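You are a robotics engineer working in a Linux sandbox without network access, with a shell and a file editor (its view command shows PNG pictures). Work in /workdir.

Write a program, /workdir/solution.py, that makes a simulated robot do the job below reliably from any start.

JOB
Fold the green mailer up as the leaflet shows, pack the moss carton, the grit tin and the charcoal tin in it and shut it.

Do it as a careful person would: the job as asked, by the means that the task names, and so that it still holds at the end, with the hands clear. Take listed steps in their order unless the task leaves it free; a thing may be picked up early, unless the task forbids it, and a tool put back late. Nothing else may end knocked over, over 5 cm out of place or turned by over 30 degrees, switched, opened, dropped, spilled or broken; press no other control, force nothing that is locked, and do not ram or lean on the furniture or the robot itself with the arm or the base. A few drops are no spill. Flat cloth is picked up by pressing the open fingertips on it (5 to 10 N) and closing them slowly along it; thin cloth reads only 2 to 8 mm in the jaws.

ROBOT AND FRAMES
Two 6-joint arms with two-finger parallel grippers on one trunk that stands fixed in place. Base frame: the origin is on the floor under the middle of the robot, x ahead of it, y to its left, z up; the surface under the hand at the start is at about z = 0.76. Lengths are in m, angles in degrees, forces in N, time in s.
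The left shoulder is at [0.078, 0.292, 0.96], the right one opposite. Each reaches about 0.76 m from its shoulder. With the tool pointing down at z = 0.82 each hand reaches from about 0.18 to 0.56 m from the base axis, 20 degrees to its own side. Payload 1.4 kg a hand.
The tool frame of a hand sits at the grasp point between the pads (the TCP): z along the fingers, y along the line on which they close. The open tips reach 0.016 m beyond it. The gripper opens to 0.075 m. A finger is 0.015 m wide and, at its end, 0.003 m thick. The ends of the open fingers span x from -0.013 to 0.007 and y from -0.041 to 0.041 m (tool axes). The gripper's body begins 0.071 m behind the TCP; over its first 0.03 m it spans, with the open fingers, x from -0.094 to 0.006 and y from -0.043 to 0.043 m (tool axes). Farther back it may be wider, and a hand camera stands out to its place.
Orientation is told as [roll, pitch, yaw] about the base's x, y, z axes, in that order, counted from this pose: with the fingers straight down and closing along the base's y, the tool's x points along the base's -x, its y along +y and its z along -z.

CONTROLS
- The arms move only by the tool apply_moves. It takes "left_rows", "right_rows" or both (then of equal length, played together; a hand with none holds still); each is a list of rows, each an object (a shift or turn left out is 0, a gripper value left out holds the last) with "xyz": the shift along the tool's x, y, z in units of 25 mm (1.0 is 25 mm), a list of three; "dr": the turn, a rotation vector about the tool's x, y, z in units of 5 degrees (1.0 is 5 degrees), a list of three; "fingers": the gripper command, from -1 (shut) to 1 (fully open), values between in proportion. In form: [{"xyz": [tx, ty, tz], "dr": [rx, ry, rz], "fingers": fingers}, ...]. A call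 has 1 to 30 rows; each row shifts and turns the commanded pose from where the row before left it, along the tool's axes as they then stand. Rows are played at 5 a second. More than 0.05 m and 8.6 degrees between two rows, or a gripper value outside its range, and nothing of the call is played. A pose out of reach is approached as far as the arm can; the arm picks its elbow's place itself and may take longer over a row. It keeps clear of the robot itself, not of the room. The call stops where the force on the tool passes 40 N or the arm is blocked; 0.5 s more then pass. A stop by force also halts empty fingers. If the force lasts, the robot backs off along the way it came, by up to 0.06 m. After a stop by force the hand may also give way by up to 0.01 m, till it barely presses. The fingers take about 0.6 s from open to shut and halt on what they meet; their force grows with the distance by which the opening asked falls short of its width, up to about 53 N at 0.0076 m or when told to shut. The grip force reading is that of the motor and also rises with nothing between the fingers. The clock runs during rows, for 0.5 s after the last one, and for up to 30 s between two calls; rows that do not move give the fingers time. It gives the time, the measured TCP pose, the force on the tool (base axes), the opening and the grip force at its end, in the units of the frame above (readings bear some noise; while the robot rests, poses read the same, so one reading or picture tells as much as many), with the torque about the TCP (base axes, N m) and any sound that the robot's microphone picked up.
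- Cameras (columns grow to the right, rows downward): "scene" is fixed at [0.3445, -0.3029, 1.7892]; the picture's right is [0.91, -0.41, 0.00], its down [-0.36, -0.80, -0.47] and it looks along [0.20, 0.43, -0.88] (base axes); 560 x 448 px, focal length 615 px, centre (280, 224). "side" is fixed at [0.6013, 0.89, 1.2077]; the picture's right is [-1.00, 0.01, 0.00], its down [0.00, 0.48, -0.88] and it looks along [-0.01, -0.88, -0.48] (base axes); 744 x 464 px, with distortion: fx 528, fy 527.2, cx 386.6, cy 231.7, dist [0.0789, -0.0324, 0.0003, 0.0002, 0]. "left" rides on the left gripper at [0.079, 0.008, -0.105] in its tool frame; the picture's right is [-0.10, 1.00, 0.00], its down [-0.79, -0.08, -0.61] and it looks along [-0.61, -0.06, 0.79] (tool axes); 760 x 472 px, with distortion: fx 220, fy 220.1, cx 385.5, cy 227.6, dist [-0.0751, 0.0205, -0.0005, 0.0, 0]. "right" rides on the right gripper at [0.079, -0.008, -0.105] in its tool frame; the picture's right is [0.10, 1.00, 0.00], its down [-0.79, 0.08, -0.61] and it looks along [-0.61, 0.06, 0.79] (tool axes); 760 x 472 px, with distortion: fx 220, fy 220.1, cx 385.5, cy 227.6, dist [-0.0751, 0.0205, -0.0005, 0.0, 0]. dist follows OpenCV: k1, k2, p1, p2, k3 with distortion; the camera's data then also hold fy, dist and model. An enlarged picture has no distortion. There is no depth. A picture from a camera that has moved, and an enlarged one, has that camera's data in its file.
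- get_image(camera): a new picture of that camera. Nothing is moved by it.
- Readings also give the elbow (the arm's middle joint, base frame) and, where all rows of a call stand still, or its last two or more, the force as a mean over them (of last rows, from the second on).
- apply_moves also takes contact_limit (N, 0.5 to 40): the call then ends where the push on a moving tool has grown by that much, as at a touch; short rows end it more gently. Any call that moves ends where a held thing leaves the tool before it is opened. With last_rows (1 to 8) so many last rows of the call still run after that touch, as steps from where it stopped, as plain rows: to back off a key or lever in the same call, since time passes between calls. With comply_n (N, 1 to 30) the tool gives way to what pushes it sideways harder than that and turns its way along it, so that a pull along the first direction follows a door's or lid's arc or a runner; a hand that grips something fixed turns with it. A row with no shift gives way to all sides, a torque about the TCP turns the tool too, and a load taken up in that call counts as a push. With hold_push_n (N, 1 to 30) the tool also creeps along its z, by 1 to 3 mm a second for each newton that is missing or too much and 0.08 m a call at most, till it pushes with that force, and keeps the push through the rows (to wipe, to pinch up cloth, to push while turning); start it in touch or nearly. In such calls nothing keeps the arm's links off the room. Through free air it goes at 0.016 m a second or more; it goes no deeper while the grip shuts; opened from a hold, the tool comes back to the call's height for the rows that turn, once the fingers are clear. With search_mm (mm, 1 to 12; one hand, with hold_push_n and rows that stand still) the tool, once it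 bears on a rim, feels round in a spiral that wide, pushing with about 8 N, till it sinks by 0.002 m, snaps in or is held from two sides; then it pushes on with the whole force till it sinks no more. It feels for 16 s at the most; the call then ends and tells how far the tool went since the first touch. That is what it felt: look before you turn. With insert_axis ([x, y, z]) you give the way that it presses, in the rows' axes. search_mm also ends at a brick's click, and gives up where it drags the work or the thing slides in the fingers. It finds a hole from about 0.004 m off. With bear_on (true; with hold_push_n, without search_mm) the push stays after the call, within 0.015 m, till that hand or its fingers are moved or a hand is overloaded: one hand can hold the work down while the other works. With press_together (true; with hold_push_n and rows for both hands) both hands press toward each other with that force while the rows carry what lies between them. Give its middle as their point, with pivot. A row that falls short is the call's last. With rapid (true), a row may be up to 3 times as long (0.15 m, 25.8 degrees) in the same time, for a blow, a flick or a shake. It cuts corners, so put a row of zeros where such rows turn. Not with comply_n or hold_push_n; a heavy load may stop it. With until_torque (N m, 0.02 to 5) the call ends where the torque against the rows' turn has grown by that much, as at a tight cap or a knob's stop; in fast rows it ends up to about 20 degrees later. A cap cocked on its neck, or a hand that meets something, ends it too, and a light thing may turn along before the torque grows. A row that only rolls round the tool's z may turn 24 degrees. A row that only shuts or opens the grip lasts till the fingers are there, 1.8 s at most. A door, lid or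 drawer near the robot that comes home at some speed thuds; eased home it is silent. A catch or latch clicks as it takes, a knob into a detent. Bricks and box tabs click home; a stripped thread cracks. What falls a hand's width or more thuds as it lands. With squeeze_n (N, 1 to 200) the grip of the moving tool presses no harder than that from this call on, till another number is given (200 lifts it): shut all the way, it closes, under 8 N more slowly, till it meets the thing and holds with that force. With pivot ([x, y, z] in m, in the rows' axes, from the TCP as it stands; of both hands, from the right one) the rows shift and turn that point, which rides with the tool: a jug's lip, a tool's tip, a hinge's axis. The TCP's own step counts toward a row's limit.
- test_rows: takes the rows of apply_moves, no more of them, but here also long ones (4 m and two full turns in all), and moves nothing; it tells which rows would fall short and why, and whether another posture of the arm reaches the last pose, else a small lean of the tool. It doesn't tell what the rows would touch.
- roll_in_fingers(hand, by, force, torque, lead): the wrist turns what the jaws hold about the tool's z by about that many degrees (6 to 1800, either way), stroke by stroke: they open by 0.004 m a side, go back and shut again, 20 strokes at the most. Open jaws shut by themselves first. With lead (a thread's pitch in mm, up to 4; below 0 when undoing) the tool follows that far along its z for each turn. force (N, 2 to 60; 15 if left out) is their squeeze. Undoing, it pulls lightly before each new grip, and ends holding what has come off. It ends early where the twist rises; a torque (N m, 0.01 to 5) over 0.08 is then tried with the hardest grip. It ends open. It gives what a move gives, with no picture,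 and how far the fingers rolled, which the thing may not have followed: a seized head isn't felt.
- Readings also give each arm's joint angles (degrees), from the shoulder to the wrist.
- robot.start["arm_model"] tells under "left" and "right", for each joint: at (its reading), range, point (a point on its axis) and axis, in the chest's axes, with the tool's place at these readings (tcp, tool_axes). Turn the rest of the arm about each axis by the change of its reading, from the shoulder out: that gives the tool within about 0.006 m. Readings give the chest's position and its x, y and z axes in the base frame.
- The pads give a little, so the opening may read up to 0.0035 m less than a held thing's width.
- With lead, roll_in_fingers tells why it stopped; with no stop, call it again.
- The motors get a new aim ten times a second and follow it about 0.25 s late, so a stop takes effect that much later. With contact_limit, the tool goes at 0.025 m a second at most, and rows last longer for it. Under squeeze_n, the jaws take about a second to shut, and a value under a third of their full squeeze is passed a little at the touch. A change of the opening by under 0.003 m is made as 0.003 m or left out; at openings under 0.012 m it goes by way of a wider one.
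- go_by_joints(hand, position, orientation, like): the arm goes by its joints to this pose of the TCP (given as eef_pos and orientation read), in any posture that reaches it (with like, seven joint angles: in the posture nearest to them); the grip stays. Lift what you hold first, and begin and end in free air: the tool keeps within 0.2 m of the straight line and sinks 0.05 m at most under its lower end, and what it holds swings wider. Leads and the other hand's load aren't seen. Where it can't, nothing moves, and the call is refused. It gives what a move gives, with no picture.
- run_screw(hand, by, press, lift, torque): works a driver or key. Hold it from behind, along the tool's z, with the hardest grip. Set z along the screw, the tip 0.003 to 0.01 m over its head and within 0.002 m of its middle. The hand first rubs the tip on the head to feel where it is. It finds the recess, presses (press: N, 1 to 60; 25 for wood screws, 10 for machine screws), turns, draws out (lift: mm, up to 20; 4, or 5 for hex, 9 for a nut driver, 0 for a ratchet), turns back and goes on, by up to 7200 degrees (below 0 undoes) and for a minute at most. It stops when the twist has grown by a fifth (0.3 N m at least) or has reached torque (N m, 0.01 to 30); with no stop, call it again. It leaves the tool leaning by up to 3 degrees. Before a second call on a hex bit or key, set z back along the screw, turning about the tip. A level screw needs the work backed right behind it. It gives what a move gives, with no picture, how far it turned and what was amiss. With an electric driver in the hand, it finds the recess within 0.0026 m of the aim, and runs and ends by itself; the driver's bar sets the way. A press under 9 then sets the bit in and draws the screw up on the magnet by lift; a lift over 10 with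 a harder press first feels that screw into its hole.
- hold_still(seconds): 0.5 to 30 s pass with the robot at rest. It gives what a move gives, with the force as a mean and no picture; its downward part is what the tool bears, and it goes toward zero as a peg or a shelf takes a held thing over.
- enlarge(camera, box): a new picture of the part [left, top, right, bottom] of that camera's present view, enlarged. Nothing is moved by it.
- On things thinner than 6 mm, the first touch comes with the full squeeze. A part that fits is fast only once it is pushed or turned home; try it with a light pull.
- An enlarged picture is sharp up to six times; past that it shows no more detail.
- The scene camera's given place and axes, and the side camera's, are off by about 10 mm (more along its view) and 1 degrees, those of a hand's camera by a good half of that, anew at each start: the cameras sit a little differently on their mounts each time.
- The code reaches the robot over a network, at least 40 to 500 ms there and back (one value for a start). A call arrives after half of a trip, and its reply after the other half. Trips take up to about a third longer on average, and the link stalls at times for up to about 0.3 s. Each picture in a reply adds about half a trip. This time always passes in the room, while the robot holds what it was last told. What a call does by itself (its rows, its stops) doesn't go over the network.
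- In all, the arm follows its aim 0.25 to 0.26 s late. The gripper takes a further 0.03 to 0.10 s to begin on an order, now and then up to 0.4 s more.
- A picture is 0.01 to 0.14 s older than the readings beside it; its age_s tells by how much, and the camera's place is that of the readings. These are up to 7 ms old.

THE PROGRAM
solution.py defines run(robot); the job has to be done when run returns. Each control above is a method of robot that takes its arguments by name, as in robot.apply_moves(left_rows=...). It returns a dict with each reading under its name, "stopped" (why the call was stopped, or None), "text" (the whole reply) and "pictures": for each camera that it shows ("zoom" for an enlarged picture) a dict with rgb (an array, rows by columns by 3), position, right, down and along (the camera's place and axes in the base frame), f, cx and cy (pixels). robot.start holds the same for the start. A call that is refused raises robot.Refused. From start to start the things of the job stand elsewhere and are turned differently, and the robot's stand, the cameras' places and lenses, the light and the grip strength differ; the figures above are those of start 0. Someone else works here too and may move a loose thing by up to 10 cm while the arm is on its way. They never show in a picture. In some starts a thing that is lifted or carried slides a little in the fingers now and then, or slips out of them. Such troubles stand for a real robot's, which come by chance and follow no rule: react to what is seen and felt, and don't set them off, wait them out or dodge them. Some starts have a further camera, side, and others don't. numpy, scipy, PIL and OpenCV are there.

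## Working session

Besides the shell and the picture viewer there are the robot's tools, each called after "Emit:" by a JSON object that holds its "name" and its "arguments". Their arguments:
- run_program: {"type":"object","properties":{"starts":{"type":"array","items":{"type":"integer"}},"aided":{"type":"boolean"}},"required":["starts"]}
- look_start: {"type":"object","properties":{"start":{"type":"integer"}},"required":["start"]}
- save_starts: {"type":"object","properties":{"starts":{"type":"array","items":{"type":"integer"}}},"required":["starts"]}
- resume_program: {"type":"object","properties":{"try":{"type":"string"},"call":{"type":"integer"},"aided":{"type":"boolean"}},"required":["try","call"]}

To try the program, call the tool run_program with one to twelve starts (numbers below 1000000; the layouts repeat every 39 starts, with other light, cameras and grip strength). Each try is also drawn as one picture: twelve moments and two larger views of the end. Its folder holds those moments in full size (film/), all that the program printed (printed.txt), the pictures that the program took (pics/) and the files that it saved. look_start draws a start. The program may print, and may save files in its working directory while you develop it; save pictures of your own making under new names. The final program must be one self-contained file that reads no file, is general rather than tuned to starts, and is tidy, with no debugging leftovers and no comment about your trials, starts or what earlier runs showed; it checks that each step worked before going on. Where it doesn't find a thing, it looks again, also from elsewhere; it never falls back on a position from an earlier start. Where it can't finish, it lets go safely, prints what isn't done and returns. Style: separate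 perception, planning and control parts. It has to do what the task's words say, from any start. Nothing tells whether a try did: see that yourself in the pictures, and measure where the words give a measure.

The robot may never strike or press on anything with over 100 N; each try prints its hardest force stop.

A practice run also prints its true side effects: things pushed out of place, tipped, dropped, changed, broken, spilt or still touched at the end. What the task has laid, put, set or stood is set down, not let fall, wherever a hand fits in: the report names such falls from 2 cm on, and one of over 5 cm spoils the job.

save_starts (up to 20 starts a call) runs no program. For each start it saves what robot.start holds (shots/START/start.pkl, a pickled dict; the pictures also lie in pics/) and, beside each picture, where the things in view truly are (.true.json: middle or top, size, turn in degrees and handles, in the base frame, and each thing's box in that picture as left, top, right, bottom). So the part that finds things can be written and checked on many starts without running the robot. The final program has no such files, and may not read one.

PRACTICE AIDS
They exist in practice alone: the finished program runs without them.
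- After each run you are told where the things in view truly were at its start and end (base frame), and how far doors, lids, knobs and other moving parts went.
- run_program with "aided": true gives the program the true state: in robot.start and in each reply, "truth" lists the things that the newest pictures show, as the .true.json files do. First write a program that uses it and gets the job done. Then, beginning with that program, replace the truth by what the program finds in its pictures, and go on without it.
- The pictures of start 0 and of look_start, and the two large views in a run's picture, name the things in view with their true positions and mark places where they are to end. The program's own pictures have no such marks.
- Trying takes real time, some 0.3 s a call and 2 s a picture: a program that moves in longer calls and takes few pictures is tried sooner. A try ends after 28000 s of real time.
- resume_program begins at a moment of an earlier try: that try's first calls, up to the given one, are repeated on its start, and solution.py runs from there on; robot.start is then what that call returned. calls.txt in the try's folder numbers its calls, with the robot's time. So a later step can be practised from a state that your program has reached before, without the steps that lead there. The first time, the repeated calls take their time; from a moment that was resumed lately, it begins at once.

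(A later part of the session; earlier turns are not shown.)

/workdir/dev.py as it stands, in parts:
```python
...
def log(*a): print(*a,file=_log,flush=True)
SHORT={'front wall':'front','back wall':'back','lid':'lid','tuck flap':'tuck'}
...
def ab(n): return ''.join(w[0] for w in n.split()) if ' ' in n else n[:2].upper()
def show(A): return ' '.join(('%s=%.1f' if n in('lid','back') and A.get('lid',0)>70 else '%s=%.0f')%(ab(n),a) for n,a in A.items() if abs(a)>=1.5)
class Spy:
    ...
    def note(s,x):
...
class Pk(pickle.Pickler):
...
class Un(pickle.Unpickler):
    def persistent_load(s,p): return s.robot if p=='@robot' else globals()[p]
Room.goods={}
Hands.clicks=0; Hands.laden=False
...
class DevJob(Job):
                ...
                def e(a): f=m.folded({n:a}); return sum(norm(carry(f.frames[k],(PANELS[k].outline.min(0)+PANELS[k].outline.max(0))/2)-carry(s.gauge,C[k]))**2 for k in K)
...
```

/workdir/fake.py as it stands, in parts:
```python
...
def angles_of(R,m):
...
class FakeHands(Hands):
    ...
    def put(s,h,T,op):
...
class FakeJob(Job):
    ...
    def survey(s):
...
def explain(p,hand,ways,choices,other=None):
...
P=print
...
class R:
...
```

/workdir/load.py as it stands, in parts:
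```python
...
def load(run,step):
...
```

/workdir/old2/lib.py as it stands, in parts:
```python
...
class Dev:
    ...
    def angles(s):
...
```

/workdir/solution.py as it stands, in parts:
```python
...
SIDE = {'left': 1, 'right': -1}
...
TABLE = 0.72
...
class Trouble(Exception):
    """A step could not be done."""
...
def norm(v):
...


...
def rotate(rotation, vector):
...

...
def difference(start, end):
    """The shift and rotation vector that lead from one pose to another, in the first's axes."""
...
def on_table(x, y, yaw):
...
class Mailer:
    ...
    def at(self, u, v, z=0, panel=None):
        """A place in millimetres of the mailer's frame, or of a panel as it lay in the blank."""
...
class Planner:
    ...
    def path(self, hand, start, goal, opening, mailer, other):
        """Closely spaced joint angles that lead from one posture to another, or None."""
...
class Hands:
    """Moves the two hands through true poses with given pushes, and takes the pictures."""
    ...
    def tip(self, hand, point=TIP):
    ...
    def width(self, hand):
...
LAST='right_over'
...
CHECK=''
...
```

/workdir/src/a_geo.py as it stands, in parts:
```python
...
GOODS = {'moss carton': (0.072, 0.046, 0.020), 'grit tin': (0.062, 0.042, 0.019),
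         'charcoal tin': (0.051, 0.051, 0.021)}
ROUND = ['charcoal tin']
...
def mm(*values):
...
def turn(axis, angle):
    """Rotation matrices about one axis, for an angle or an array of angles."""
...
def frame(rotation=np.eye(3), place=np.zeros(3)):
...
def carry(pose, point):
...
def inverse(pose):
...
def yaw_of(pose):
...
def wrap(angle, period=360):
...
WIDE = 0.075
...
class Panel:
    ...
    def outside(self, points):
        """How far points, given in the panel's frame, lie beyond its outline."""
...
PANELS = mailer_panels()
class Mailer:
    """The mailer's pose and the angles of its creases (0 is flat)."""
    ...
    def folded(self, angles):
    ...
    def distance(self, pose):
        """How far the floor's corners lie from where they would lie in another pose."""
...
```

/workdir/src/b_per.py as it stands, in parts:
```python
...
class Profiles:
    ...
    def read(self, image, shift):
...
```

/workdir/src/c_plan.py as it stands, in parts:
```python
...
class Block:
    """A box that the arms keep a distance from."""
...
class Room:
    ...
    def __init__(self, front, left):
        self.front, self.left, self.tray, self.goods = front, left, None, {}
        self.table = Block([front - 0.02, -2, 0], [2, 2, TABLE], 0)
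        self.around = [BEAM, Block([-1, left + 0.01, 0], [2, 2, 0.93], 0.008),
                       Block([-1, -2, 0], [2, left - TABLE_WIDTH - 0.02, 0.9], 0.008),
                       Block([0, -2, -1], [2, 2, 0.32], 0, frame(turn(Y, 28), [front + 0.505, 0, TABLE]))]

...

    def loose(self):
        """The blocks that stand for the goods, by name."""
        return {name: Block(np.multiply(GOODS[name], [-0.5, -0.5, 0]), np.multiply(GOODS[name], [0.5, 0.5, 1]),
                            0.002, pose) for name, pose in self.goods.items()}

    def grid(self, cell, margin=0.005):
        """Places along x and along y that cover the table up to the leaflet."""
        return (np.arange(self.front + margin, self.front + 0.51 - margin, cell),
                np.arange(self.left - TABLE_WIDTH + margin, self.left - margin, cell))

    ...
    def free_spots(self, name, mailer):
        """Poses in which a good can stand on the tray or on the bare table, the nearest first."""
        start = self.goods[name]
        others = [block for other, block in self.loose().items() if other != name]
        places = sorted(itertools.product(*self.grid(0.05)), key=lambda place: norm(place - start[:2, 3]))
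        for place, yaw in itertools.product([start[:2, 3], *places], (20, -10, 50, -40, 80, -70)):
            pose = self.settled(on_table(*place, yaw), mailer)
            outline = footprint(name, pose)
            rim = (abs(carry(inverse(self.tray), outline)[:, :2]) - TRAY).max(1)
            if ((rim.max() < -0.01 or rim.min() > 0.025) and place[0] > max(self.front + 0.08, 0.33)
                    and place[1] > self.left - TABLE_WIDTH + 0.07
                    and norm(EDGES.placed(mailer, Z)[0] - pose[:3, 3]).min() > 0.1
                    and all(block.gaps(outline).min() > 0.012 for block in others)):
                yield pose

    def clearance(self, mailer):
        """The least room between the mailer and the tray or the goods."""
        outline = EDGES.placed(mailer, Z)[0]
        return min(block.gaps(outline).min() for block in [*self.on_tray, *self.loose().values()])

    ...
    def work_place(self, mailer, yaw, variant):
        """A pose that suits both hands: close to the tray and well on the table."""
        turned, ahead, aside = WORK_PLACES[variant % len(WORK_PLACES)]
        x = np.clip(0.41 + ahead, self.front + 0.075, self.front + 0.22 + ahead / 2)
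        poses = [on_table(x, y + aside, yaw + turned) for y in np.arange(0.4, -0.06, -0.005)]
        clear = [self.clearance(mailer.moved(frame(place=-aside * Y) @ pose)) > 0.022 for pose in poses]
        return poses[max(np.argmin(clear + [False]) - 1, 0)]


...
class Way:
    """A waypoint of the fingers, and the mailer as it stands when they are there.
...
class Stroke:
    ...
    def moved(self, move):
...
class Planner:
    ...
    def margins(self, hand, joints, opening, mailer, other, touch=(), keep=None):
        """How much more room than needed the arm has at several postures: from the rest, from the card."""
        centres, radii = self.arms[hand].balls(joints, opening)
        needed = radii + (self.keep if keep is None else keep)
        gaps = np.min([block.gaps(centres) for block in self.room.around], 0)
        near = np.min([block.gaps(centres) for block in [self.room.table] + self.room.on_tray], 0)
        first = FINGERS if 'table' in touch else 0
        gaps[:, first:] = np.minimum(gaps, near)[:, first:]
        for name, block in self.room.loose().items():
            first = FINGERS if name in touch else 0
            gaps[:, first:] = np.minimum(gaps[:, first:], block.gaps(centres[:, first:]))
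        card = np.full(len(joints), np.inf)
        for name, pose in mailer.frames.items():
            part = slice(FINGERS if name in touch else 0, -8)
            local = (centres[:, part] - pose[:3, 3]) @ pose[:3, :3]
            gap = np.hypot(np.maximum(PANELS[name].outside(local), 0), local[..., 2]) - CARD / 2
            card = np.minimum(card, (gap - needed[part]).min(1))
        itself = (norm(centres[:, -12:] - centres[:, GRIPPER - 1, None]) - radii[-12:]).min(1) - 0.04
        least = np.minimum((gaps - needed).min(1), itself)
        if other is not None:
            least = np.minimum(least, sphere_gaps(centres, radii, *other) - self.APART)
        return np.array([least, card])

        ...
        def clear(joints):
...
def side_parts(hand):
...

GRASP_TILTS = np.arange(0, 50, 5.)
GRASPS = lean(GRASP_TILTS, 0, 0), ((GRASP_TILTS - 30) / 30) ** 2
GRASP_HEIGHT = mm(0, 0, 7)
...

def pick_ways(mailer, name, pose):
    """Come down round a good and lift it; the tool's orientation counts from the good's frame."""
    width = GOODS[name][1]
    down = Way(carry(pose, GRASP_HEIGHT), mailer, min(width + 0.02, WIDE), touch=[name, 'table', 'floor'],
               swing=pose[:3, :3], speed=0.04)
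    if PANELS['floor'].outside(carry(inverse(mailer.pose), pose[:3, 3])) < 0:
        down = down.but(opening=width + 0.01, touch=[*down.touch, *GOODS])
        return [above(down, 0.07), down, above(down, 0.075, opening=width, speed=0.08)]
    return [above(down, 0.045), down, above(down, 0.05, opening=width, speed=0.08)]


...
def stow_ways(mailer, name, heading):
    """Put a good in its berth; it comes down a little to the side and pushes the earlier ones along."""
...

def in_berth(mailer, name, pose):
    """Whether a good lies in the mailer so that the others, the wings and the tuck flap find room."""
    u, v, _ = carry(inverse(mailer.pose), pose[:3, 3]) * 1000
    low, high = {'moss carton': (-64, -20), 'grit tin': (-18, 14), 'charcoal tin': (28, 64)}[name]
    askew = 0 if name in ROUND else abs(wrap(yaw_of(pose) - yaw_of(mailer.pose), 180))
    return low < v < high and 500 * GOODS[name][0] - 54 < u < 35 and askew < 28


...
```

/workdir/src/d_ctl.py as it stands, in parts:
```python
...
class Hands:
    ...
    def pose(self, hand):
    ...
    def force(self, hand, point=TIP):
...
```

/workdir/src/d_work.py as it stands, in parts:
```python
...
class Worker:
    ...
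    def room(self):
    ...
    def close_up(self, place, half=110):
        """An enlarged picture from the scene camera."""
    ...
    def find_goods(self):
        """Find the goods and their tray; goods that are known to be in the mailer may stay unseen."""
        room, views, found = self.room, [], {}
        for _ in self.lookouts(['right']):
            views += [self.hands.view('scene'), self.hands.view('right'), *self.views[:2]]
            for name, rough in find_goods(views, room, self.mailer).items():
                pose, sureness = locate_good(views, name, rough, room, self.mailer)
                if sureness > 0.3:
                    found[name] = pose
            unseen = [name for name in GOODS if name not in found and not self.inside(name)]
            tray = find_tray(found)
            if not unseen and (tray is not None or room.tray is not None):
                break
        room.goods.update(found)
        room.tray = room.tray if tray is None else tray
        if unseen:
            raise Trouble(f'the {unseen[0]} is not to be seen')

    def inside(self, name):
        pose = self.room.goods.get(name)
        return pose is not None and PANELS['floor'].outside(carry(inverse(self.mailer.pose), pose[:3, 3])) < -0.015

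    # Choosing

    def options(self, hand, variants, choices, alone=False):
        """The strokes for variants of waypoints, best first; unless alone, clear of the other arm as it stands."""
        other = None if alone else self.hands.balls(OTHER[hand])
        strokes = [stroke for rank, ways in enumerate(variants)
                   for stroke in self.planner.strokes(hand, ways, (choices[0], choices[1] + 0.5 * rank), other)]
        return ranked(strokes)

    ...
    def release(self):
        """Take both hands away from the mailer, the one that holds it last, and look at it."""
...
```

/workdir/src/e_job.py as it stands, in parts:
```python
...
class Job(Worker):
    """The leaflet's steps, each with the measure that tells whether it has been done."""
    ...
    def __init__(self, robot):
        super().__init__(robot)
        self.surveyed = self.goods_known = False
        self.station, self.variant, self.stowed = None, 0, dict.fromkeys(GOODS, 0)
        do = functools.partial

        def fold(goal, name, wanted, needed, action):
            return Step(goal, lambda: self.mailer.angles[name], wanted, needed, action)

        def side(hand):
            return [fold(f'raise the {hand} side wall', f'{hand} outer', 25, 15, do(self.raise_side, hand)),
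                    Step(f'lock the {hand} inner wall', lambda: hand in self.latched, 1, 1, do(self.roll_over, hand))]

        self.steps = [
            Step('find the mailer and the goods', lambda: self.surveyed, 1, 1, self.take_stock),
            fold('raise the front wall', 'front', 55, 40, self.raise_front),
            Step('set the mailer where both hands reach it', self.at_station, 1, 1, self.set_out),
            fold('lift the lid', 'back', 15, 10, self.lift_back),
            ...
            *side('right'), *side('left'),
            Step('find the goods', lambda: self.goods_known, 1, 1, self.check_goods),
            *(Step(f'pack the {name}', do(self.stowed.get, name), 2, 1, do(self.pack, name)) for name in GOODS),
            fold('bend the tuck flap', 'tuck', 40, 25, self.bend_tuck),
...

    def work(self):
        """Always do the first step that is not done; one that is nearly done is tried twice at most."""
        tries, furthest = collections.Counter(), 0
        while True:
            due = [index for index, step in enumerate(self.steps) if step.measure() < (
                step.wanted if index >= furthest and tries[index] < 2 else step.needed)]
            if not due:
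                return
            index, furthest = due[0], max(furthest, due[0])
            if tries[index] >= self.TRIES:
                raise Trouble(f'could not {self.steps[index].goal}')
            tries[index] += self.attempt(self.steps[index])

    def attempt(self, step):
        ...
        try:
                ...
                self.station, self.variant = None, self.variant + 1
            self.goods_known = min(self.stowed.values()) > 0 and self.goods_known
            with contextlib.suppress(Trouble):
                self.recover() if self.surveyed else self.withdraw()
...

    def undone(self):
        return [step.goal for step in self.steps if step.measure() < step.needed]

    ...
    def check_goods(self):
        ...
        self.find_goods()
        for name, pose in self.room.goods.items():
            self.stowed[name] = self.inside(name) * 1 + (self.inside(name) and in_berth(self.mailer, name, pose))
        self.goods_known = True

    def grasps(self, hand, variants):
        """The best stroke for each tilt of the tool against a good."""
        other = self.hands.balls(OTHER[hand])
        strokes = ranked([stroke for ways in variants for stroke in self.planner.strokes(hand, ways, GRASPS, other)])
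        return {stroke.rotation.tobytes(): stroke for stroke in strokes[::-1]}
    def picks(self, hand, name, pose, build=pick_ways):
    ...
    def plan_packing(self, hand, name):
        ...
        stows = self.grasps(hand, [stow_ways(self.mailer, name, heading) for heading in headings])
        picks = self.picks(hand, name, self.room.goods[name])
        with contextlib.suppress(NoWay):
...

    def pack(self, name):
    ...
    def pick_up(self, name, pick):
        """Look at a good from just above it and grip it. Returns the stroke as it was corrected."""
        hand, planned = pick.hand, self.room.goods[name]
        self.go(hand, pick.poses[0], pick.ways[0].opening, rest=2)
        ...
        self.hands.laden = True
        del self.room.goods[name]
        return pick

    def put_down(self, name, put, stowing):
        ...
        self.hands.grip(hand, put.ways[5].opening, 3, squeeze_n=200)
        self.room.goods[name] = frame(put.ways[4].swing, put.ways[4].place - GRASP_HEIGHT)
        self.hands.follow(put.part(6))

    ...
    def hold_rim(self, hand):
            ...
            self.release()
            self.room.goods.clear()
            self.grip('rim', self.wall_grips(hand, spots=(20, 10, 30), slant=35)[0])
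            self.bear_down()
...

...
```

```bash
s=s.replace("import collections\n","import collections\nimport contextlib\n")
open('src/a_geo.py','w').write(s)
s=open('src/b_per.py').read()
s=s.replace("    return Mailer(adopt(fit.x * spread)), np.sqrt(np.mean(fit.fun ** 2))","    return Mailer(adopt(fit.x * spread))")
s=s.replace('''def green_from_above(''','''def blank_shift(before, after, blank):
    """How far the blank has moved between two pictures from the same camera."""
    poses = [camera_from_blank(view, blank, [0.02] * 3 + [1.5] * 3, (24, 14, 8, 5, 3, 2)) for view in (before, after)]
    corners = carry(blank.pose, EDGES.points[::20])
    pixels = norm(before.pixels(corners, poses[0][0]) - after.pixels(corners, poses[1][0])).mean()
    return np.inf if poses[1][2] < 0.6 * poses[0][2] else pixels * norm(blank.at(0, 0) - before.pose[:3, 3]) / before.focal[0]


def green_from_above(''')
open('src/b_per.py','w').write(s)
s=open('src/c_plan.py').read()
s=s.replace('''def sphere_gaps(''','''def ranked(strokes):
    if not strokes:
        raise NoWay('no hand gets at the place')
    return sorted(strokes, key=lambda stroke: -stroke.score)


def first_of(plan, choices):
    """The result of planning for the first choice that allows it."""
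    for choice in choices:
        with contextlib.suppress(NoWay):
            return plan(choice)
    raise NoWay('no hand gets at the place')


def matching(picks, puts):
    """The best pair of strokes that hold a good in the same way."""
    pairs = [(pick, puts[grasp]) for grasp, pick in picks.items() if grasp in puts]
    if not pairs:
        raise NoWay('no grasp suits both places')
    return max(pairs, key=lambda pair: pair[0].score + pair[1].score)


def sphere_gaps(''')
s=s.replace('''def fold_ways(''','''def slide(start, goal):
    """The moves that lead the mailer in stages from one pose to another."""
    return [blend(start, goal, share) @ inverse(start) for share in np.linspace(0.25, 1, 4)]


def rolled(mailer, hand, angle, pivot):
    """The move that raises one side of the mailer."""
    return hinge(mailer.at(0, -SIDE[hand] * pivot), mailer.along(X), SIDE[hand] * angle)


def fold_ways(''')
s=s.replace("def wedge_ways(mailer, v, finger, goal, dwell):","def wedge_ways(mailer, v, finger, goal=132):").replace("ways[-1].but(dwell=dwell), way((goal + rest) / 2, 0.7)","ways[-1].but(dwell=1), way((goal + rest) / 2, 0.7)")
s=s.replace("return self.along(*(way.but(place=carry(move, way.place), swing=move[:3, :3] @ way.swing) for way in self.ways))","""return self.along(*(way.but(place=carry(move, way.place), swing=move[:3, :3] @ way.swing,
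                                    mailer=way.mailer.moved(move @ way.mailer.pose)) for way in self.ways))""")
open('src/c_plan.py','w').write(s)
s=open('src/d_ctl.py').read()
s+='''
    def ease(self, hand, pose):
        """Move slowly to a nearby pose with no push, or as far toward it as things allow."""
        with contextlib.suppress(Trouble):
            way = Way(carry(pose, TIP), None, self.opening[hand], speed=0.05)
            self.follow(Stroke(hand, [way], pose[:3, :3]), rest=1)

    def slacken(self, hand):
        """Take all load off a hand where it is, and loosen its grip."""
        if self.push[hand].any() or norm(self.force(hand)) > 6:
            self.ease(hand, self.pose(hand))
        width = self.width(hand)
        with contextlib.suppress(Trouble):
            self.grip(hand, min(width + 0.014, WIDE) if width > self.opening[hand] + 0.0008 else width, 2, squeeze_n=200)
'''
open('src/d_ctl.py','w').write(s)
E
cat > fake.py <<'E'
# offline kinematic stand-in: python3 fake.py STARTS [-v] [-e] [-mSEED]
import sys,pickle,time,traceback,glob
exec(''.join(open(f).read() for f in sorted(glob.glob('src/*.py'))))
from scipy.spatial.transform import Rotation as Rot
np.set_printoptions(suppress=True,linewidth=200,precision=1)
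L=pickle.load(open('layouts.pkl','rb')); V='-v' in sys.argv; SEED=[int(a[2:]) for a in sys.argv if a.startswith('-m')]
def angles_of(R,m):
    R=m.pose[:3,:3].T@R@Arm.DOWN; a=Rot.from_matrix(R).as_euler('YXZ',degrees=True); return np.round([-a[0],a[1],a[2]]).astype(int).tolist()
class FakeHands(Hands):
    t=0; thing=.0025
    def put(s,h,T,op):
        e=Rot.from_matrix(T[:3,:3]@Arm.DOWN).as_euler('xyz',degrees=True); s.reading=dict(s.reading); s.reading.update({h+'_orientation':e,h+'_eef_pos':T[:3,3],h+'_opening':max(op,s.thing)})
    def view(s,*a): return None
    def play(s,steps,rest=2,**o):
        s.t+=.2*(max(map(len,steps.values()))+rest)+.8
        for h,a in steps.items():
            for q,op in a:
                T=s.arms[h].forward(q); d=difference(s.aim[h],T); assert norm(d[:3])<.05 and norm(d[3:])<8.6,d
                s.aim[h]=T; s.opening[h]=op
            s.put(h,T,op)
    def follow(s,*st,**k):
        Hands.follow(s,*st,**k)
        if any(x.ways[-1].point is PALM for x in st): s.clicks+=2
        for x in st: a=s.arms[x.hand]; q=a.joints_at(x.poses[-1]); s.put(x.hand,a.forward(q-a.SAG*sum(a.torques(q,-x.ways[-1].push))),x.ways[-1].opening)
def locate_good(v,n,p,*a): j.hands.thing=GOODS[n][1]; return p,1
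class FakeJob(Job):
    def look(s,*a,**k):
        if not s.hands.laden: s.hands.thing=.0025
    def find_goods(s): pass
    def survey(s):
        for h in SIDE: s.park(h)
        s.mailer=Mailer(s.lay['blank']); s.planner.room=Room(s.lay['front'],s.lay['left']); s.room.tray=s.lay['tray']; s.hands.cameras['scene']=1
        s.room.goods={n:frame(turn(Z,y),[*c[:2],.726]) for n,(c,y) in s.lay['goods'].items()}
        g=np.random.default_rng([*SEED,st])
        while SEED:
            m=s.mailer.moved(frame(place=[*unit(g.normal(0,1,2))*g.uniform(.04,.1),0])@s.mailer.pose@frame(turn(Z,g.normal(0,10)))); o=EDGES.placed(m,Z)[0]
            if s.room.clearance(m)>0 and m.pose[0,3]>s.room.front+.06 and o[:,0].max()<s.room.front+.55 and o[:,1].max()<s.room.left+.02: s.mailer=m; break
    def go(s,hand,pose,*a,**k):
        Job.go(s,hand,pose,*a,**k)
    def approach(s,st):
        if V: print('    ',st.hand[0],np.round(carry(inverse(s.mailer.pose),st.ways[1].place)*1000),angles_of(st.rotation,s.mailer),'m %.1f'%(st.margin*1000))
        s.worst=min(s.worst,st.margin); Job.approach(s,st)
    def pick_up(s,n,st): s.worst=min(s.worst,st.margin); return Job.pick_up(s,n,st)
    def put_down(s,n,st,k): s.worst=min(s.worst,st.margin); s.note+='' if k else '*'; return Job.put_down(s,n,st,k)
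    def attempt(s,step):
        s.worst=.099; t=time.time(); s.note=''; act=step.action
        def action():
            try: act()
            except Trouble as e:
                s.note+='!'+traceback.extract_tb(sys.exc_info()[2])[-2].name+':'+traceback.extract_tb(sys.exc_info()[2])[-1].name
                if '-e' in sys.argv:
                    for a in CALLS[-2:]: P('  !',step.goal,a[0],explain(s.planner,*a))
                raise
        if V: P(step.goal)
        r=Job.attempt(s,step._replace(action=action)); t=time.time()-t
        if s.note or s.worst<-.003 or t>6: out.append('%s%s%s%s'%(''.join(w[0] for w in step.goal.split() if w!='the')[:4],s.note,'' if s.worst>-.003 else '%.0f'%(s.worst*1000),'/%.0fs'%t if t>6 else ''))
        return r
def explain(p,hand,ways,choices,other=None):
    arm=p.arms[hand]; R=choices[0]; T={}
    for i,w in enumerate(ways):
        P=w.poses(R); q=arm.joints_at(P); T[i,'reach']=np.minimum(arm.leeway(arm.motor_aim(P,w.push,w.point)),arm.leeway(q))/1000-.005
        q=np.nan_to_num(q); c,r=arm.balls(q,w.opening); need=r+p.keep
        for n,b in zip(['table','beam','bench','rtab','leaf','tray'],[p.room.table]+p.room.around+p.room.on_tray):
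            T[i,n]=(b.gaps(c)-need)[:,FINGERS if 'table' in w.touch and n in('table','tray') else 0:].min(1)
        for n,f in w.mailer.frames.items():
            l=(c-f[:3,3])@f[:3,:3]; g=np.hypot(np.maximum(PANELS[n].outside(l),0),l[...,2])-CARD/2-need
            if n not in w.touch: T[i,n+'/f']=g[:,:FINGERS].min(1)
            T[i,n]=g[:,FINGERS:].min(1)
        if other is not None: T[i,'arm']=sphere_gaps(c,r,*other)-p.APART
    K=list(T); M=np.array([T[k] for k in K]); b=M.min(0).argmax()
    return 'best %s: '%angles_of(R[b],ways[0].mailer)+' '.join('%d:%s=%.0f'%(*K[i],M[i,b]*1000) for i in np.argsort(M[:,b])[:5])
_st=Planner.strokes; CALLS=[]
def strokes(p,*a):
    CALLS.append(a); return _st(p,*a)
Planner.strokes=strokes
P=print
if not V: print=lambda *a,**k:None
class R:
    def hold_still(s,seconds): j.hands.t+=seconds; return j.hands.reading
for st in map(int,sys.argv[1].split(',')):
    r=R(); r.start=pickle.load(open(f'shots/{st}/start.pkl','rb')); j=FakeJob(r); j.hands.__class__=FakeHands; j.lay=L[st]; out=[]
    try: j.work(); j.release()
    except Trouble as e: out.append('FAILED %s'%e)
    P(st,np.round(j.mailer.pose[:2,3]*1000),'%.0fs'%j.hands.t,' '.join(out),flush=True)
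E
cat > fall <<'E'
#!/bin/bash
export OMP_NUM_THREADS=1
(python3 fake.py 0,2,4,6,8,10,12,14,16,18,20,22,24 "$@" > f1.txt 2>&1 & python3 fake.py 1,3,5,7,9,11,13,15,17,19,21,23 "$@" > f2.txt 2>&1; wait); cat f1.txt f2.txt | cut -c1-220
E
export OMP_NUM_THREADS=1; time python3 fake.py 22 -e
```

```text
22 [410. -55.] 644s tlbe-6 trbe-6 lriw-5 lliw-5 pct-5 blw-5
real	0m17.391s
user	0m17.101s
sys	0m0.228s
```

```bash
cd /workdir; time ./fall | sed 's/ t[lr]be-[0-9]//g; s/ l[lr]iw-[0-9]//g; s/ pct-[0-9]//; s/ b[lr]w-[0-9]//g'
```

```text
0 [431.  90.] 664s ll-4/19s
2 [410.  65.] 702s pmc-4 pgt!pack:first_of pmc-4 pgt/8s
4 [410. -55.] 651s pmc-4/6s
6 [392.  95.] 649s
8 [410. -55.] 650s pgt-5
10 [410. -45.] 648s
12 [410.   5.] 696s brw!finger_options:ranked smwb-4
14 [410. -55.] 648s
16 [410.  60.] 649s pmc-4 pgt/7s
18 [410. -55.] 643s
20 [410. -15.] 692s pmc* pgt*
22 [410. -55.] 644s
24 [410.  65.] 677s pgt*
1 [400. -55.] 650s
3 [410.  40.] 651s
5 [410.  95.] 661s ll-4
7 [410.  65.] 695s pmc-5 pgt!pack:first_of pmc-4
9 [410. -20.] 639s/17s
11 [410.  60.] 677s pgt*
13 [410.  85.] 656s
15 [396. 240.] 606s pct!pack:first_of pmc!pack:first_of pmc!pack:first_of pmc!pack:first_of pmc!pack:first_of pmc!pack:first_of FAILED could not set the mailer where both hands reach it
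17 [410.  70.] 640s
19 [410. -55.] 655s pmc-4
21 [392. 400.] 640s pmc-3 pgt!pack:first_of pmc-4 pgt!pack:first_of pmc-6 pgt!pack:first_of smwb-4 pgt!pack:first_of smwb-4 pgt!pack:first_of pgt!pack:first_of FAILED could not set the mailer 
23 [410. 110.] 656s ll-4
real	4m35.090s
user	8m24.918s
sys	0m3.635s
```

```bash
cd /workdir; export OMP_NUM_THREADS=1; python3 - <<'E'
s=open('src/c_plan.py').read()
s=s.replace("        self.front, self.left, self.tray, self.goods = front, left, None, {}\n","        self.front, self.left, self.tray = front, left, None\n        self.goods, self.contents = {}, {}  # poses outside the mailer, and poses in its frame\n")
a=s.index("    def loose(self):"); b=s.index("    def grid(")
s=s[:a]+'''    def note(self, name, pose, mailer):
        """Keep a good's pose; None if it is in a hand."""
        self.goods.pop(name, None)
        self.contents.pop(name, None)
        if pose is not None and PANELS['floor'].outside(carry(inverse(mailer.pose), pose[:3, 3])) < -0.012:
            self.contents[name] = inverse(mailer.pose) @ pose
        elif pose is not None:
            self.goods[name] = pose

    def poses(self, mailer):
        return self.goods | {name: mailer.pose @ pose for name, pose in self.contents.items()}

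    def blocks(self, poses):
        """The blocks that stand for goods, by name."""
        return {name: Block(np.multiply(GOODS[name], [-0.5, -0.5, 0]), np.multiply(GOODS[name], [0.5, 0.5, 1]),
                            0.002, pose) for name, pose in poses.items()}

'''+s[b:]
s=s.replace("""        start = self.goods[name]
        others = [block for other, block in self.loose().items() if other != name]""","""        start = self.poses(mailer)[name]
        others = [block for other, block in self.blocks(self.goods).items() if other != name]""")
s=s.replace("*self.loose().values()]","*self.blocks(self.goods).values()]")
s=s.replace("for name, block in self.room.loose().items():","for name, block in self.room.blocks(self.room.poses(mailer)).items():")
s=s.replace('''def in_berth(mailer, name, pose):
    """Whether a good lies in the mailer so that the others, the wings and the tuck flap find room."""
    u, v, _ = carry(inverse(mailer.pose), pose[:3, 3]) * 1000''','''def in_berth(name, pose):
    """Whether a good, at a pose in the mailer's frame, leaves room for the others, the wings and the tuck flap."""
    u, v, _ = pose[:3, 3] * 1000''').replace("abs(wrap(yaw_of(pose) - yaw_of(mailer.pose), 180))","abs(wrap(yaw_of(pose), 180))")
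open('src/c_plan.py','w').write(s)
s=open('src/d_work.py').read()
s=s.replace("and not self.inside(name)]","and name not in room.contents]").replace("        room.goods.update(found)\n","        for name, pose in found.items():\n            room.note(name, pose, self.mailer)\n")
a=s.index("    def inside(self"); b=s.index("    # Choosing")
s=s[:a]+s[b:]
open('src/d_work.py','w').write(s)
s=open('src/e_job.py').read()
s=s.replace("self.station, self.variant, self.stowed = None, 0, dict.fromkeys(GOODS, 0)","self.station, self.variant = None, 0")
s=s.replace("do(self.stowed.get, name)","do(self.stowed, name)")
s=s.replace("            self.goods_known = min(self.stowed.values()) > 0 and self.goods_known\n","            self.goods_known &= len(self.room.contents) == len(GOODS) and 'pack' not in step.goal\n")
s=s.replace("""        for name, pose in self.room.goods.items():
            self.stowed[name] = self.inside(name) * 1 + (self.inside(name) and in_berth(self.mailer, name, pose))
        self.goods_known = True
""","""        self.goods_known = True

    def stowed(self, name):
        \"\"\"2 if a good is in its berth, 1 if it is elsewhere in the mailer, else 0.\"\"\"
        return 1 + in_berth(name, self.room.contents[name]) if name in self.room.contents else 0
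""")
s=s.replace("self.picks(hand, name, self.room.goods[name])","self.picks(hand, name, self.room.poses(self.mailer)[name])")
s=s.replace("hand, planned = pick.hand, self.room.goods[name]","hand, planned = pick.hand, self.room.poses(self.mailer)[name]")
s=s.replace("        del self.room.goods[name]\n","        self.room.note(name, None, self.mailer)\n")
s=s.replace("self.room.goods[name] = frame(put.ways[4].swing, put.ways[4].place - GRASP_HEIGHT)","self.room.note(name, frame(put.ways[4].swing, put.ways[4].place - GRASP_HEIGHT), self.mailer)")
s=s.replace("            self.room.goods.clear()\n","")
open('src/e_job.py','w').write(s)
E
cat > /tmp/p.py <<'E'
import sys
exec(open('fake.py').read().split("for st in map")[0])
for st in map(int,sys.argv[1].split(',')):
    r=R(); r.start=pickle.load(open(f'shots/{st}/start.pkl','rb')); j=FakeJob(r); j.hands.__class__=FakeHands; j.lay=L[st]; j.worst=1; j.note=''
    j.survey(); A={n:90 for n in j.mailer.angles if n not in('lid','tuck') and 'wing' not in n}
    m=j.mailer.folded(A); j.mailer=m.moved(j.room.work_place(m,0,0))
    for n in GOODS:
        try:
            while n not in j.room.contents: j.pack(n)
        except Trouble as e:
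            P(st,n,e,np.round(j.mailer.pose[:2,3]*1000),np.round(j.room.goods[n][:2,3]*1000),'%.0f'%yaw_of(j.room.goods[n]))
            del CALLS[:]
            for f in (lambda:j.grasps('right',[stow_ways(j.mailer,n,h) for h in ([30,45] if n in ROUND else [0])]),lambda:j.picks('right',n,j.room.goods[n])):
                try: P('   tilts',sorted(angles_of(s.rotation,Mailer(np.eye(4)))[0] for s in f().values()))
                except Trouble: P('   none')
            for a in CALLS[:4]: P('  !',a[0],explain(j.planner,*a))
            break
    else: P(st,'ok',j.note,'%.0f'%(j.worst*1000))
E
python3 /tmp/p.py 2,7,15,21
```

```text
2 grit tin no hand gets at the place [410. -55.] [ 540. -241.] -50
   tilts [30, 35, 40]
   none
  ! right best [35, 0, 0]: 5:front=3 4:front=3 4:front/f=5 5:front/f=5 2:front=5
  ! right best [0, 0, 0]: 1:right wing=-12 2:reach=8 0:reach=8 1:reach=10 2:lid=12
  ! right best [10, 0, 0]: 0:reach=-9 1:reach=-9 2:reach=-9 1:right wing=-5 0:right wing=-4
7 grit tin no hand gets at the place [410. -55.] [ 528. -216.] -43
   tilts [30, 35, 40]
   none
  ! right best [35, 0, 0]: 5:front=3 4:front=3 4:front/f=5 5:front/f=5 2:front=5
  ! right best [20, 0, 0]: 1:right wing=-14 0:right wing=-8 2:right wing=-4 0:lid=-2 1:lid=-2
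  ! right best [20, 0, 0]: 0:reach=-18 1:reach=-18 2:reach=-18 1:right wing=-9 2:right wing/f=2
15 charcoal tin no hand gets at the place [396.  95.] [236. -54.] -103
   tilts [35, 40]
   none
  ! right best [35, 0, 0]: 2:left top/f=-5 2:left inner/f=-5 2:lid=-4 1:lid=-4 4:lid=-4
  ! right best [35, 0, 0]: 2:lid=-7 1:lid=-7 3:lid=-7 5:lid=-7 4:lid=-7
  ! right best [0, 0, 0]: 0:reach=-41 1:reach=-41 2:reach=-41 0:beam=-38 2:beam=-28
  ! right best [0, 0, 0]: 0:beam=-20 0:reach=-18 1:reach=-18 2:reach=-18 2:beam=-10
21 grit tin no hand gets at the place [392. -50.] [ 234. -250.] 102
   tilts [30, 35, 40]
   none
  ! right best [35, 0, 0]: 5:front=3 4:front=3 4:front/f=5 5:front/f=5 2:front=5
  ! right best [25, 0, 0]: 0:beam=-25 1:beam=-25 1:rtab=-25 0:rtab=-25 2:rtab=-25
  ! right best [0, 0, 0]: 0:beam=-16 2:beam=-6 1:beam=-6 1:reach=14 0:reach=17
```

```bash
cd /workdir; export OMP_NUM_THREADS=1; python3 - <<'E'
s=open('src/c_plan.py').read()
s=s.replace("GRASP_TILTS = np.arange(0, 50, 5.)","GRASP_TILTS = np.array([-30, -20, -10, 0, 10, 20, 25, 30, 35, 40, 45.])")
s=s.replace("""def pick_ways(mailer, name, pose):
    \"\"\"Come down round a good and lift it; the tool's orientation counts from the good's frame.\"\"\"""","""def pick_ways(mailer, name, pose, roll=0):
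    \"\"\"Come down round a good and lift it; the tool's orientation counts from the good's frame.\"\"\"""")
s=s.replace("""    down = Way(carry(pose, GRASP_HEIGHT), mailer, min(width + 0.02, WIDE), touch=[name, 'table', 'floor'],
               swing=pose[:3, :3], speed=0.04)""","""    down = Way(carry(pose, GRASP_HEIGHT + mm(0, 0, abs(roll) / 4)), mailer, min(width + 0.02, WIDE),
               touch=[name, 'table', 'floor'], swing=pose[:3, :3] @ turn(X, roll), speed=0.04)""")
s=s.replace("for y in np.arange(0.4, -0.06, -0.005)]","for y in np.arange(0.4, min(self.left - 0.485, 0.02), -0.005)]")
open('src/c_plan.py','w').write(s)
s=open('src/e_job.py').read()
s=s.replace("""        picks = self.picks(hand, name, self.room.poses(self.mailer)[name])
""","""        picks = first_of(lambda roll: self.picks(hand, name, self.room.poses(self.mailer)[name],
                                                 functools.partial(pick_ways, roll=roll)), (0, 7, -7, 14, -14))
""")
open('src/e_job.py','w').write(s)
E
(python3 /tmp/p.py 0,2,4,6,8,10,12,14,16,18,20,22,24 > f1.txt & python3 /tmp/p.py 1,3,5,7,9,11,13,15,17,19,21,23 > f2.txt; wait); cat f1.txt f2.txt | tr '\n' ';'
```

```text
0 ok  -8;2 ok  -9;4 ok  -5;6 ok  -5;8 ok  -5;10 ok  -5;12 ok  -5;14 ok  -5;16 ok  -5;18 ok  -5;20 ok ** -5;22 ok  -5;24 ok * -5;1 ok  -5;3 ok  -5;5 ok  -5;7 ok  -5;9 ok  -5;11 ok * -5;13 ok  -5;15 ok * -5;17 ok  -8;19 ok  -5;21 ok * -5;23 ok  -5;
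```

```bash
cd /workdir; export OMP_NUM_THREADS=1; ls runs/059*/ runs/059*/pics | head -24 | tr '\n' ' '; df -h . | tail -1; python3 - <<'E'
s=open('src/e_job.py').read()
s=s.replace("""        self.station, self.variant = None, 0
        do = functools.partial
""","""        self.station, self.variant, self.furthest = None, 0, 0

    def steps(self):
        do = functools.partial
""")
s=s.replace("        self.steps = [\n","        return [\n")
s=s.replace("""        tries, furthest = collections.Counter(), 0
        while True:
            due = [index for index, step in enumerate(self.steps) if step.measure() < (
                step.wanted if index >= furthest and tries[index] < 2 else step.needed)]
            if not due:
                return
            index, furthest = due[0], max(furthest, due[0])
            if tries[index] >= self.TRIES:
                raise Trouble(f'could not {self.steps[index].goal}')
            tries[index] += self.attempt(self.steps[index])
""","""        steps, tries = self.steps(), collections.Counter()
        while True:
            due = [index for index, step in enumerate(steps) if step.measure() < (
                step.wanted if index >= self.furthest and tries[index] < 2 else step.needed)]
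            if not due:
                return
            index, self.furthest = due[0], max(self.furthest, due[0])
            if tries[index] >= self.TRIES:
                raise Trouble(f'could not {steps[index].goal}')
            tries[index] += self.attempt(steps[index])
""")
s=s.replace("for step in self.steps if","for step in self.steps() if")
open('src/e_job.py','w').write(s)
d=open('dev.py').read()
a=d.index("Room.goods={}"); 
d=d[:a]+'''class Over(Exception): pass
_send=Hands.send
def send(s,**k):
    r=_send(s,**k)
    if r: log('   STOP',s.robot.n,r[:150],*[(h[0],np.round(s.reading[h+'_wrist_force']).tolist(),s.push[h].round().tolist()) for h in SIDE])
    return r
Hands.send=send
_follow=Hands.follow
def follow(s,*st,**k):
    try: _follow(s,*st,**k)
    finally:
        for x in st:
            w=x.ways[-1]; B=inverse((w.mailer or JOB.mailer).pose); fn=[f.name for f in traceback.extract_stack()][-3:-1]
            tr=''
            if PEEK and fn[-1] in PEEK:
                s.robot.truth={}; JOB.close_up(JOB.mailer.at(20,0,50),80); m,miss,t=JOB.true_mailer()
                tr='| box %s %.0f %s'%((B@m.pose)[:2,3]*1000,yaw_of(B@m.pose),show({n:a for n,a in m.angles.items() if ab(n) not in miss and not any(n in side_parts(h) for h in JOB.latched)}))
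            log('   %d %s %s'%(s.robot.n,fn[-1],x.hand[0]),np.round(carry(B,w.place)*1000).astype(int),'err',rotate(B,s.tip(x.hand,w.point)-carry(x.poses[-1],w.point))*1000,'P',rotate(B,s.force(x.hand,w.point)),'op %.1f'%(1000*s.width(x.hand)),tr)
Hands.follow=follow
_sight=sight_mailer
def sight_mailer(views,expected,spreads,ranges):
    r=_sight(views,expected,spreads,ranges); JOB.last=r.agreement; m,miss,t=JOB.true_mailer()
    pickle.dump(dict(call=JOB.hands.robot.n,views=[(v.tag,v.pose,v.blockers) for v in views],truth=(m.pose,m.angles),expected=(expected.pose,expected.angles),got=(r.mailer.pose,r.mailer.angles),spreads=spreads,ranges=ranges,missing=miss),open('looks.pkl','ab'))
    return r
_view=Hands.view
def view(s,c,box=None):
    v=_view(s,c,box); v.tag=(s.robot.n,c if box is None else 'zoom'); return v
Hands.view=view
_locate=locate_good
def locate_good(views,name,pose,room,mailer):
    p,q=_locate(views,name,pose,room,mailer); t=JOB.hands.robot.truth.get(name); I=inverse(mailer.pose)
    log('    good',name[:4],len(views),'q%.2f'%q,np.round(carry(I,p[:3,3])[:2]*1000),'%.0f'%wrap(yaw_of(I@p),180),*(['err',(p[:2,3]-carry(JOB.gauge,t['centre'])[:2])*1000,'%.0f'%wrap(yaw_of(p)-t['yaw'],180),'z%.0f'%(1000*(t['foot_top_z'][0]-TABLE)),t['tilt']] if t else []))
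    return p,q
class DevJob(Job):
    gauge=np.eye(4)
    def true_mailer(s):
        R=s.hands.robot; t=R.truth.get('green mailer')
        pose=s.gauge@on_table(*t['centre'][:2],t['yaw']+90) if t else s.mailer.pose
        A={SHORT[n[13:]]:t['now'] for n,t in R.truth.items() if n[13:] in SHORT and 'now' in t}
        return Mailer(pose,s.mailer.angles|A),[ab(n) for n in s.mailer.angles if n not in A],t
    def survey(s):
        R=s.hands.robot; Job.survey(s); t=R.truth.get('green mailer')
        if t: s.gauge=s.mailer.pose@inverse(on_table(*t['centre'][:2],t['yaw']+90)); log('  gauge',difference(on_table(*t['centre'][:2],t['yaw']+90),s.mailer.pose)*[1e3,1e3,1e3,1,1,1],'table %.3f %.3f'%(s.room.front,s.room.left))
    def look(s,*a):
        R=s.hands.robot; R.truth={}; e=s.mailer
        try: Job.look(s,*a)
        finally:
            m,miss,t=s.true_mailer(); d=difference(m.pose,s.mailer.pose); A=s.mailer.angles
            E=' '.join('%s=%.0f%s'%(ab(n),A[n],'?' if ab(n) in miss else '(%.0f)'%m.angles[n] if abs(m.angles[n]-A[n])>3 else '') for n in A if (abs(A[n])>3 or abs(m.angles[n])>3) and not(any(n in side_parts(h) for h in s.latched) and abs(m.angles[n]-A[n])<4))
            log('%d %.0fs LOOK ag%.2f'%(R.n,R.t,s.last),np.round(s.mailer.pose[:2,3]*1000).astype(int),'%.0f'%yaw_of(s.mailer.pose),'e%.1f/%.1f'%(norm(d[:2])*1000,d[5]) if t else 'e?','mv%.0f'%(s.mailer.distance(e.pose)*1000),'TILT%s'%t['tilt'] if t and t['tilt'] else '',E)
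    def recover(s): log('  RECOVER',s.hands.robot.n); Job.recover(s)
    def attempt(s,step):
        R=s.hands.robot; s.hands.reading={k:v for k,v in s.hands.reading.items() if k not in('pictures','truth')}
        if R.t>LIMIT or step.goal.startswith(LAST): raise Over
        if CKPT:
            V=s.views; s.views=[]; k=vars(s.scene).copy()
            for n in('excess','greenness','light'): setattr(s.scene,n,None)
            s.scene.rgb=np.zeros(s.scene.rgb.shape,bool)
            with open(f'ck_{R.n}.pkl','wb') as f: Pk(f).dump((s,R.n))
            vars(s.scene).update(k); s.views=V
        log('==',step.goal,R.n,'%.0fs'%R.t,'real %.0f'%(time.time()-T0)); act=step.action
        def action():
            try: act()
            except Trouble as e: log('FAILED',R.n,repr(e)[:160],[f.name for f in traceback.extract_tb(e.__traceback__)][1:]); raise
        return Job.attempt(s,step._replace(action=action))
_Job=Job
def run(robot):
    global JOB,T0,print
    spy=Spy(robot); T0=time.time(); print=lambda *a:None
    if CHECK:
        u=Un(io.BytesIO(zlib.decompress(base64.b64decode(CHECK)))); u.robot=spy; JOB,spy.n=u.load(); JOB.hands.reading=robot.start
    else: JOB=DevJob(spy)
    try: JOB.work(); JOB.release(); log('DONE',spy.n,'%.0fs'%spy.t,'real %.0f'%(time.time()-T0))
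    except Over: log('OVER',spy.n,'%.0fs'%spy.t,'real %.0f'%(time.time()-T0))
    except Exception as e: log('GAVE UP',repr(e) if isinstance(e,Trouble) else traceback.format_exc()[-900:])
'''
open('dev.py','w').write(d)
E
cat > mk <<'E'
#!/usr/bin/env python3
# ./mk final | ./mk "goal to stop before"|end LIMIT_S [run-prefix call] [-q]
import sys,glob,base64,zlib,os
a=[x for x in sys.argv[1:] if x!='-q']; s=''.join(open(f).read() for f in sorted(glob.glob('src/*.py')))
if a[0]!='final':
    ck=''
    if len(a)>2:
        f=glob.glob(f'runs/{a[2]}*/ck_{a[3]}.pkl')[0]; ck=base64.b64encode(zlib.compress(open(f,'rb').read())).decode(); print(f)
    peek=[] if '-q' in sys.argv else ['latch','roll_over','bend_tuck','curl_wing','shut']
    s+=f'\nLAST={a[0]!r}\nLIMIT={a[1]}\nPEEK={peek}\nCKPT=True\nCHECK={ck!r}\n'+open('dev.py').read()+(open('exp.py').read() if os.path.exists('exp.py') else '')
compile(s,'solution.py','exec'); open('solution.py','w').write(s)
E
ls exp.py; python3 -m pyflakes --version; ./mk "raise the front" 200; python3 -m pyflakes solution.py | head; sed -n 1,30p dev.py | cut -c1-200 | grep -n "log("
```

```text
runs/059_start22/: calls.txt ck_left_wing_419.pkl ck_right_wing_391.pkl ck_shut_462.pkl ck_tuck_375.pkl film film.png log.txt looks.pkl pics printed.txt solution.py  runs/059_start22/pics: 393_zoom.json 393_zoom.png 395_zoom.json 395_zoom.png 396_left.json 396_left.png 397_right.json 397_right.png 398_zoom.json /dev/vda        252G  3.5G   78G   5% /
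7:def log(*a): print(*a,file=_log,flush=True)
24:                    if k2 not in('text','pictures','truth','stopped','time_s') and not k2.startswith(('left','right','chest','stopped')): log('   KEY',s.n,k2,x[k2])
26:                    if not l.startswith(('left_','right_','time_s','chest','left joints','right joints')): log('   TXT',s.n,l[:200])
ls: cannot access 'exp.py': No such file or directory
python3.13: No module named pyflakes
python3.13: No module named pyflakes
```

```bash
cd /workdir; ls; wc -l src/*.py dev.py solution.py; cat mk; cat lg
```

```text
__pycache__
a.png
dev.py
f1.txt
f2.txt
fake.py
fall
fall.txt
layouts.pkl
lg
lk.py
load.py
mk
mont.py
o1.txt
o2.txt
o3.txt
o4.txt
old
old2
ov.py
pics
pr
runs
shots
solution.py
src
src_059
start0
t1.py
t2.py
t4.py
t5.py
tg.py
v
   348 src/a_geo.py
   317 src/b_per.py
   189 src/b_per2.py
   124 src/b_per3.py
   730 src/c_plan.py
   178 src/d_ctl.py
   262 src/d_work.py
   466 src/e_job.py
   109 dev.py
  2729 solution.py
  5452 total
#!/usr/bin/env python3
# ./mk final | ./mk "goal to stop before"|end LIMIT_S [run-prefix call] [-q]
import sys,glob,base64,zlib,os
a=[x for x in sys.argv[1:] if x!='-q']; s=''.join(open(f).read() for f in sorted(glob.glob('src/*.py')))
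if a[0]!='final':
    ck=''
    if len(a)>2:
        f=glob.glob(f'runs/{a[2]}*/ck_{a[3]}.pkl')[0]; ck=base64.b64encode(zlib.compress(open(f,'rb').read())).decode(); print(f)
    peek=[] if '-q' in sys.argv else ['latch','roll_over','bend_tuck','curl_wing','shut']
    s+=f'\nLAST={a[0]!r}\nLIMIT={a[1]}\nPEEK={peek}\nCKPT=True\nCHECK={ck!r}\n'+open('dev.py').read()+(open('exp.py').read() if os.path.exists('exp.py') else '')
compile(s,'solution.py','exec'); open('solution.py','w').write(s)
#!/bin/bash
# ./lg RUN [lines]
cat runs/$1*/log.txt | grep -v "TXT\|goods\|KEY" | sed 's/ [lr][fb]e=\(89\|90\)//g; s/ [lr][oti]=\(88\|89\|90\|91\)//g; s/ tab .*//; s/  */ /g; s/\[ /[/g' | cut -c1-170 | tail -${2:-90}
```

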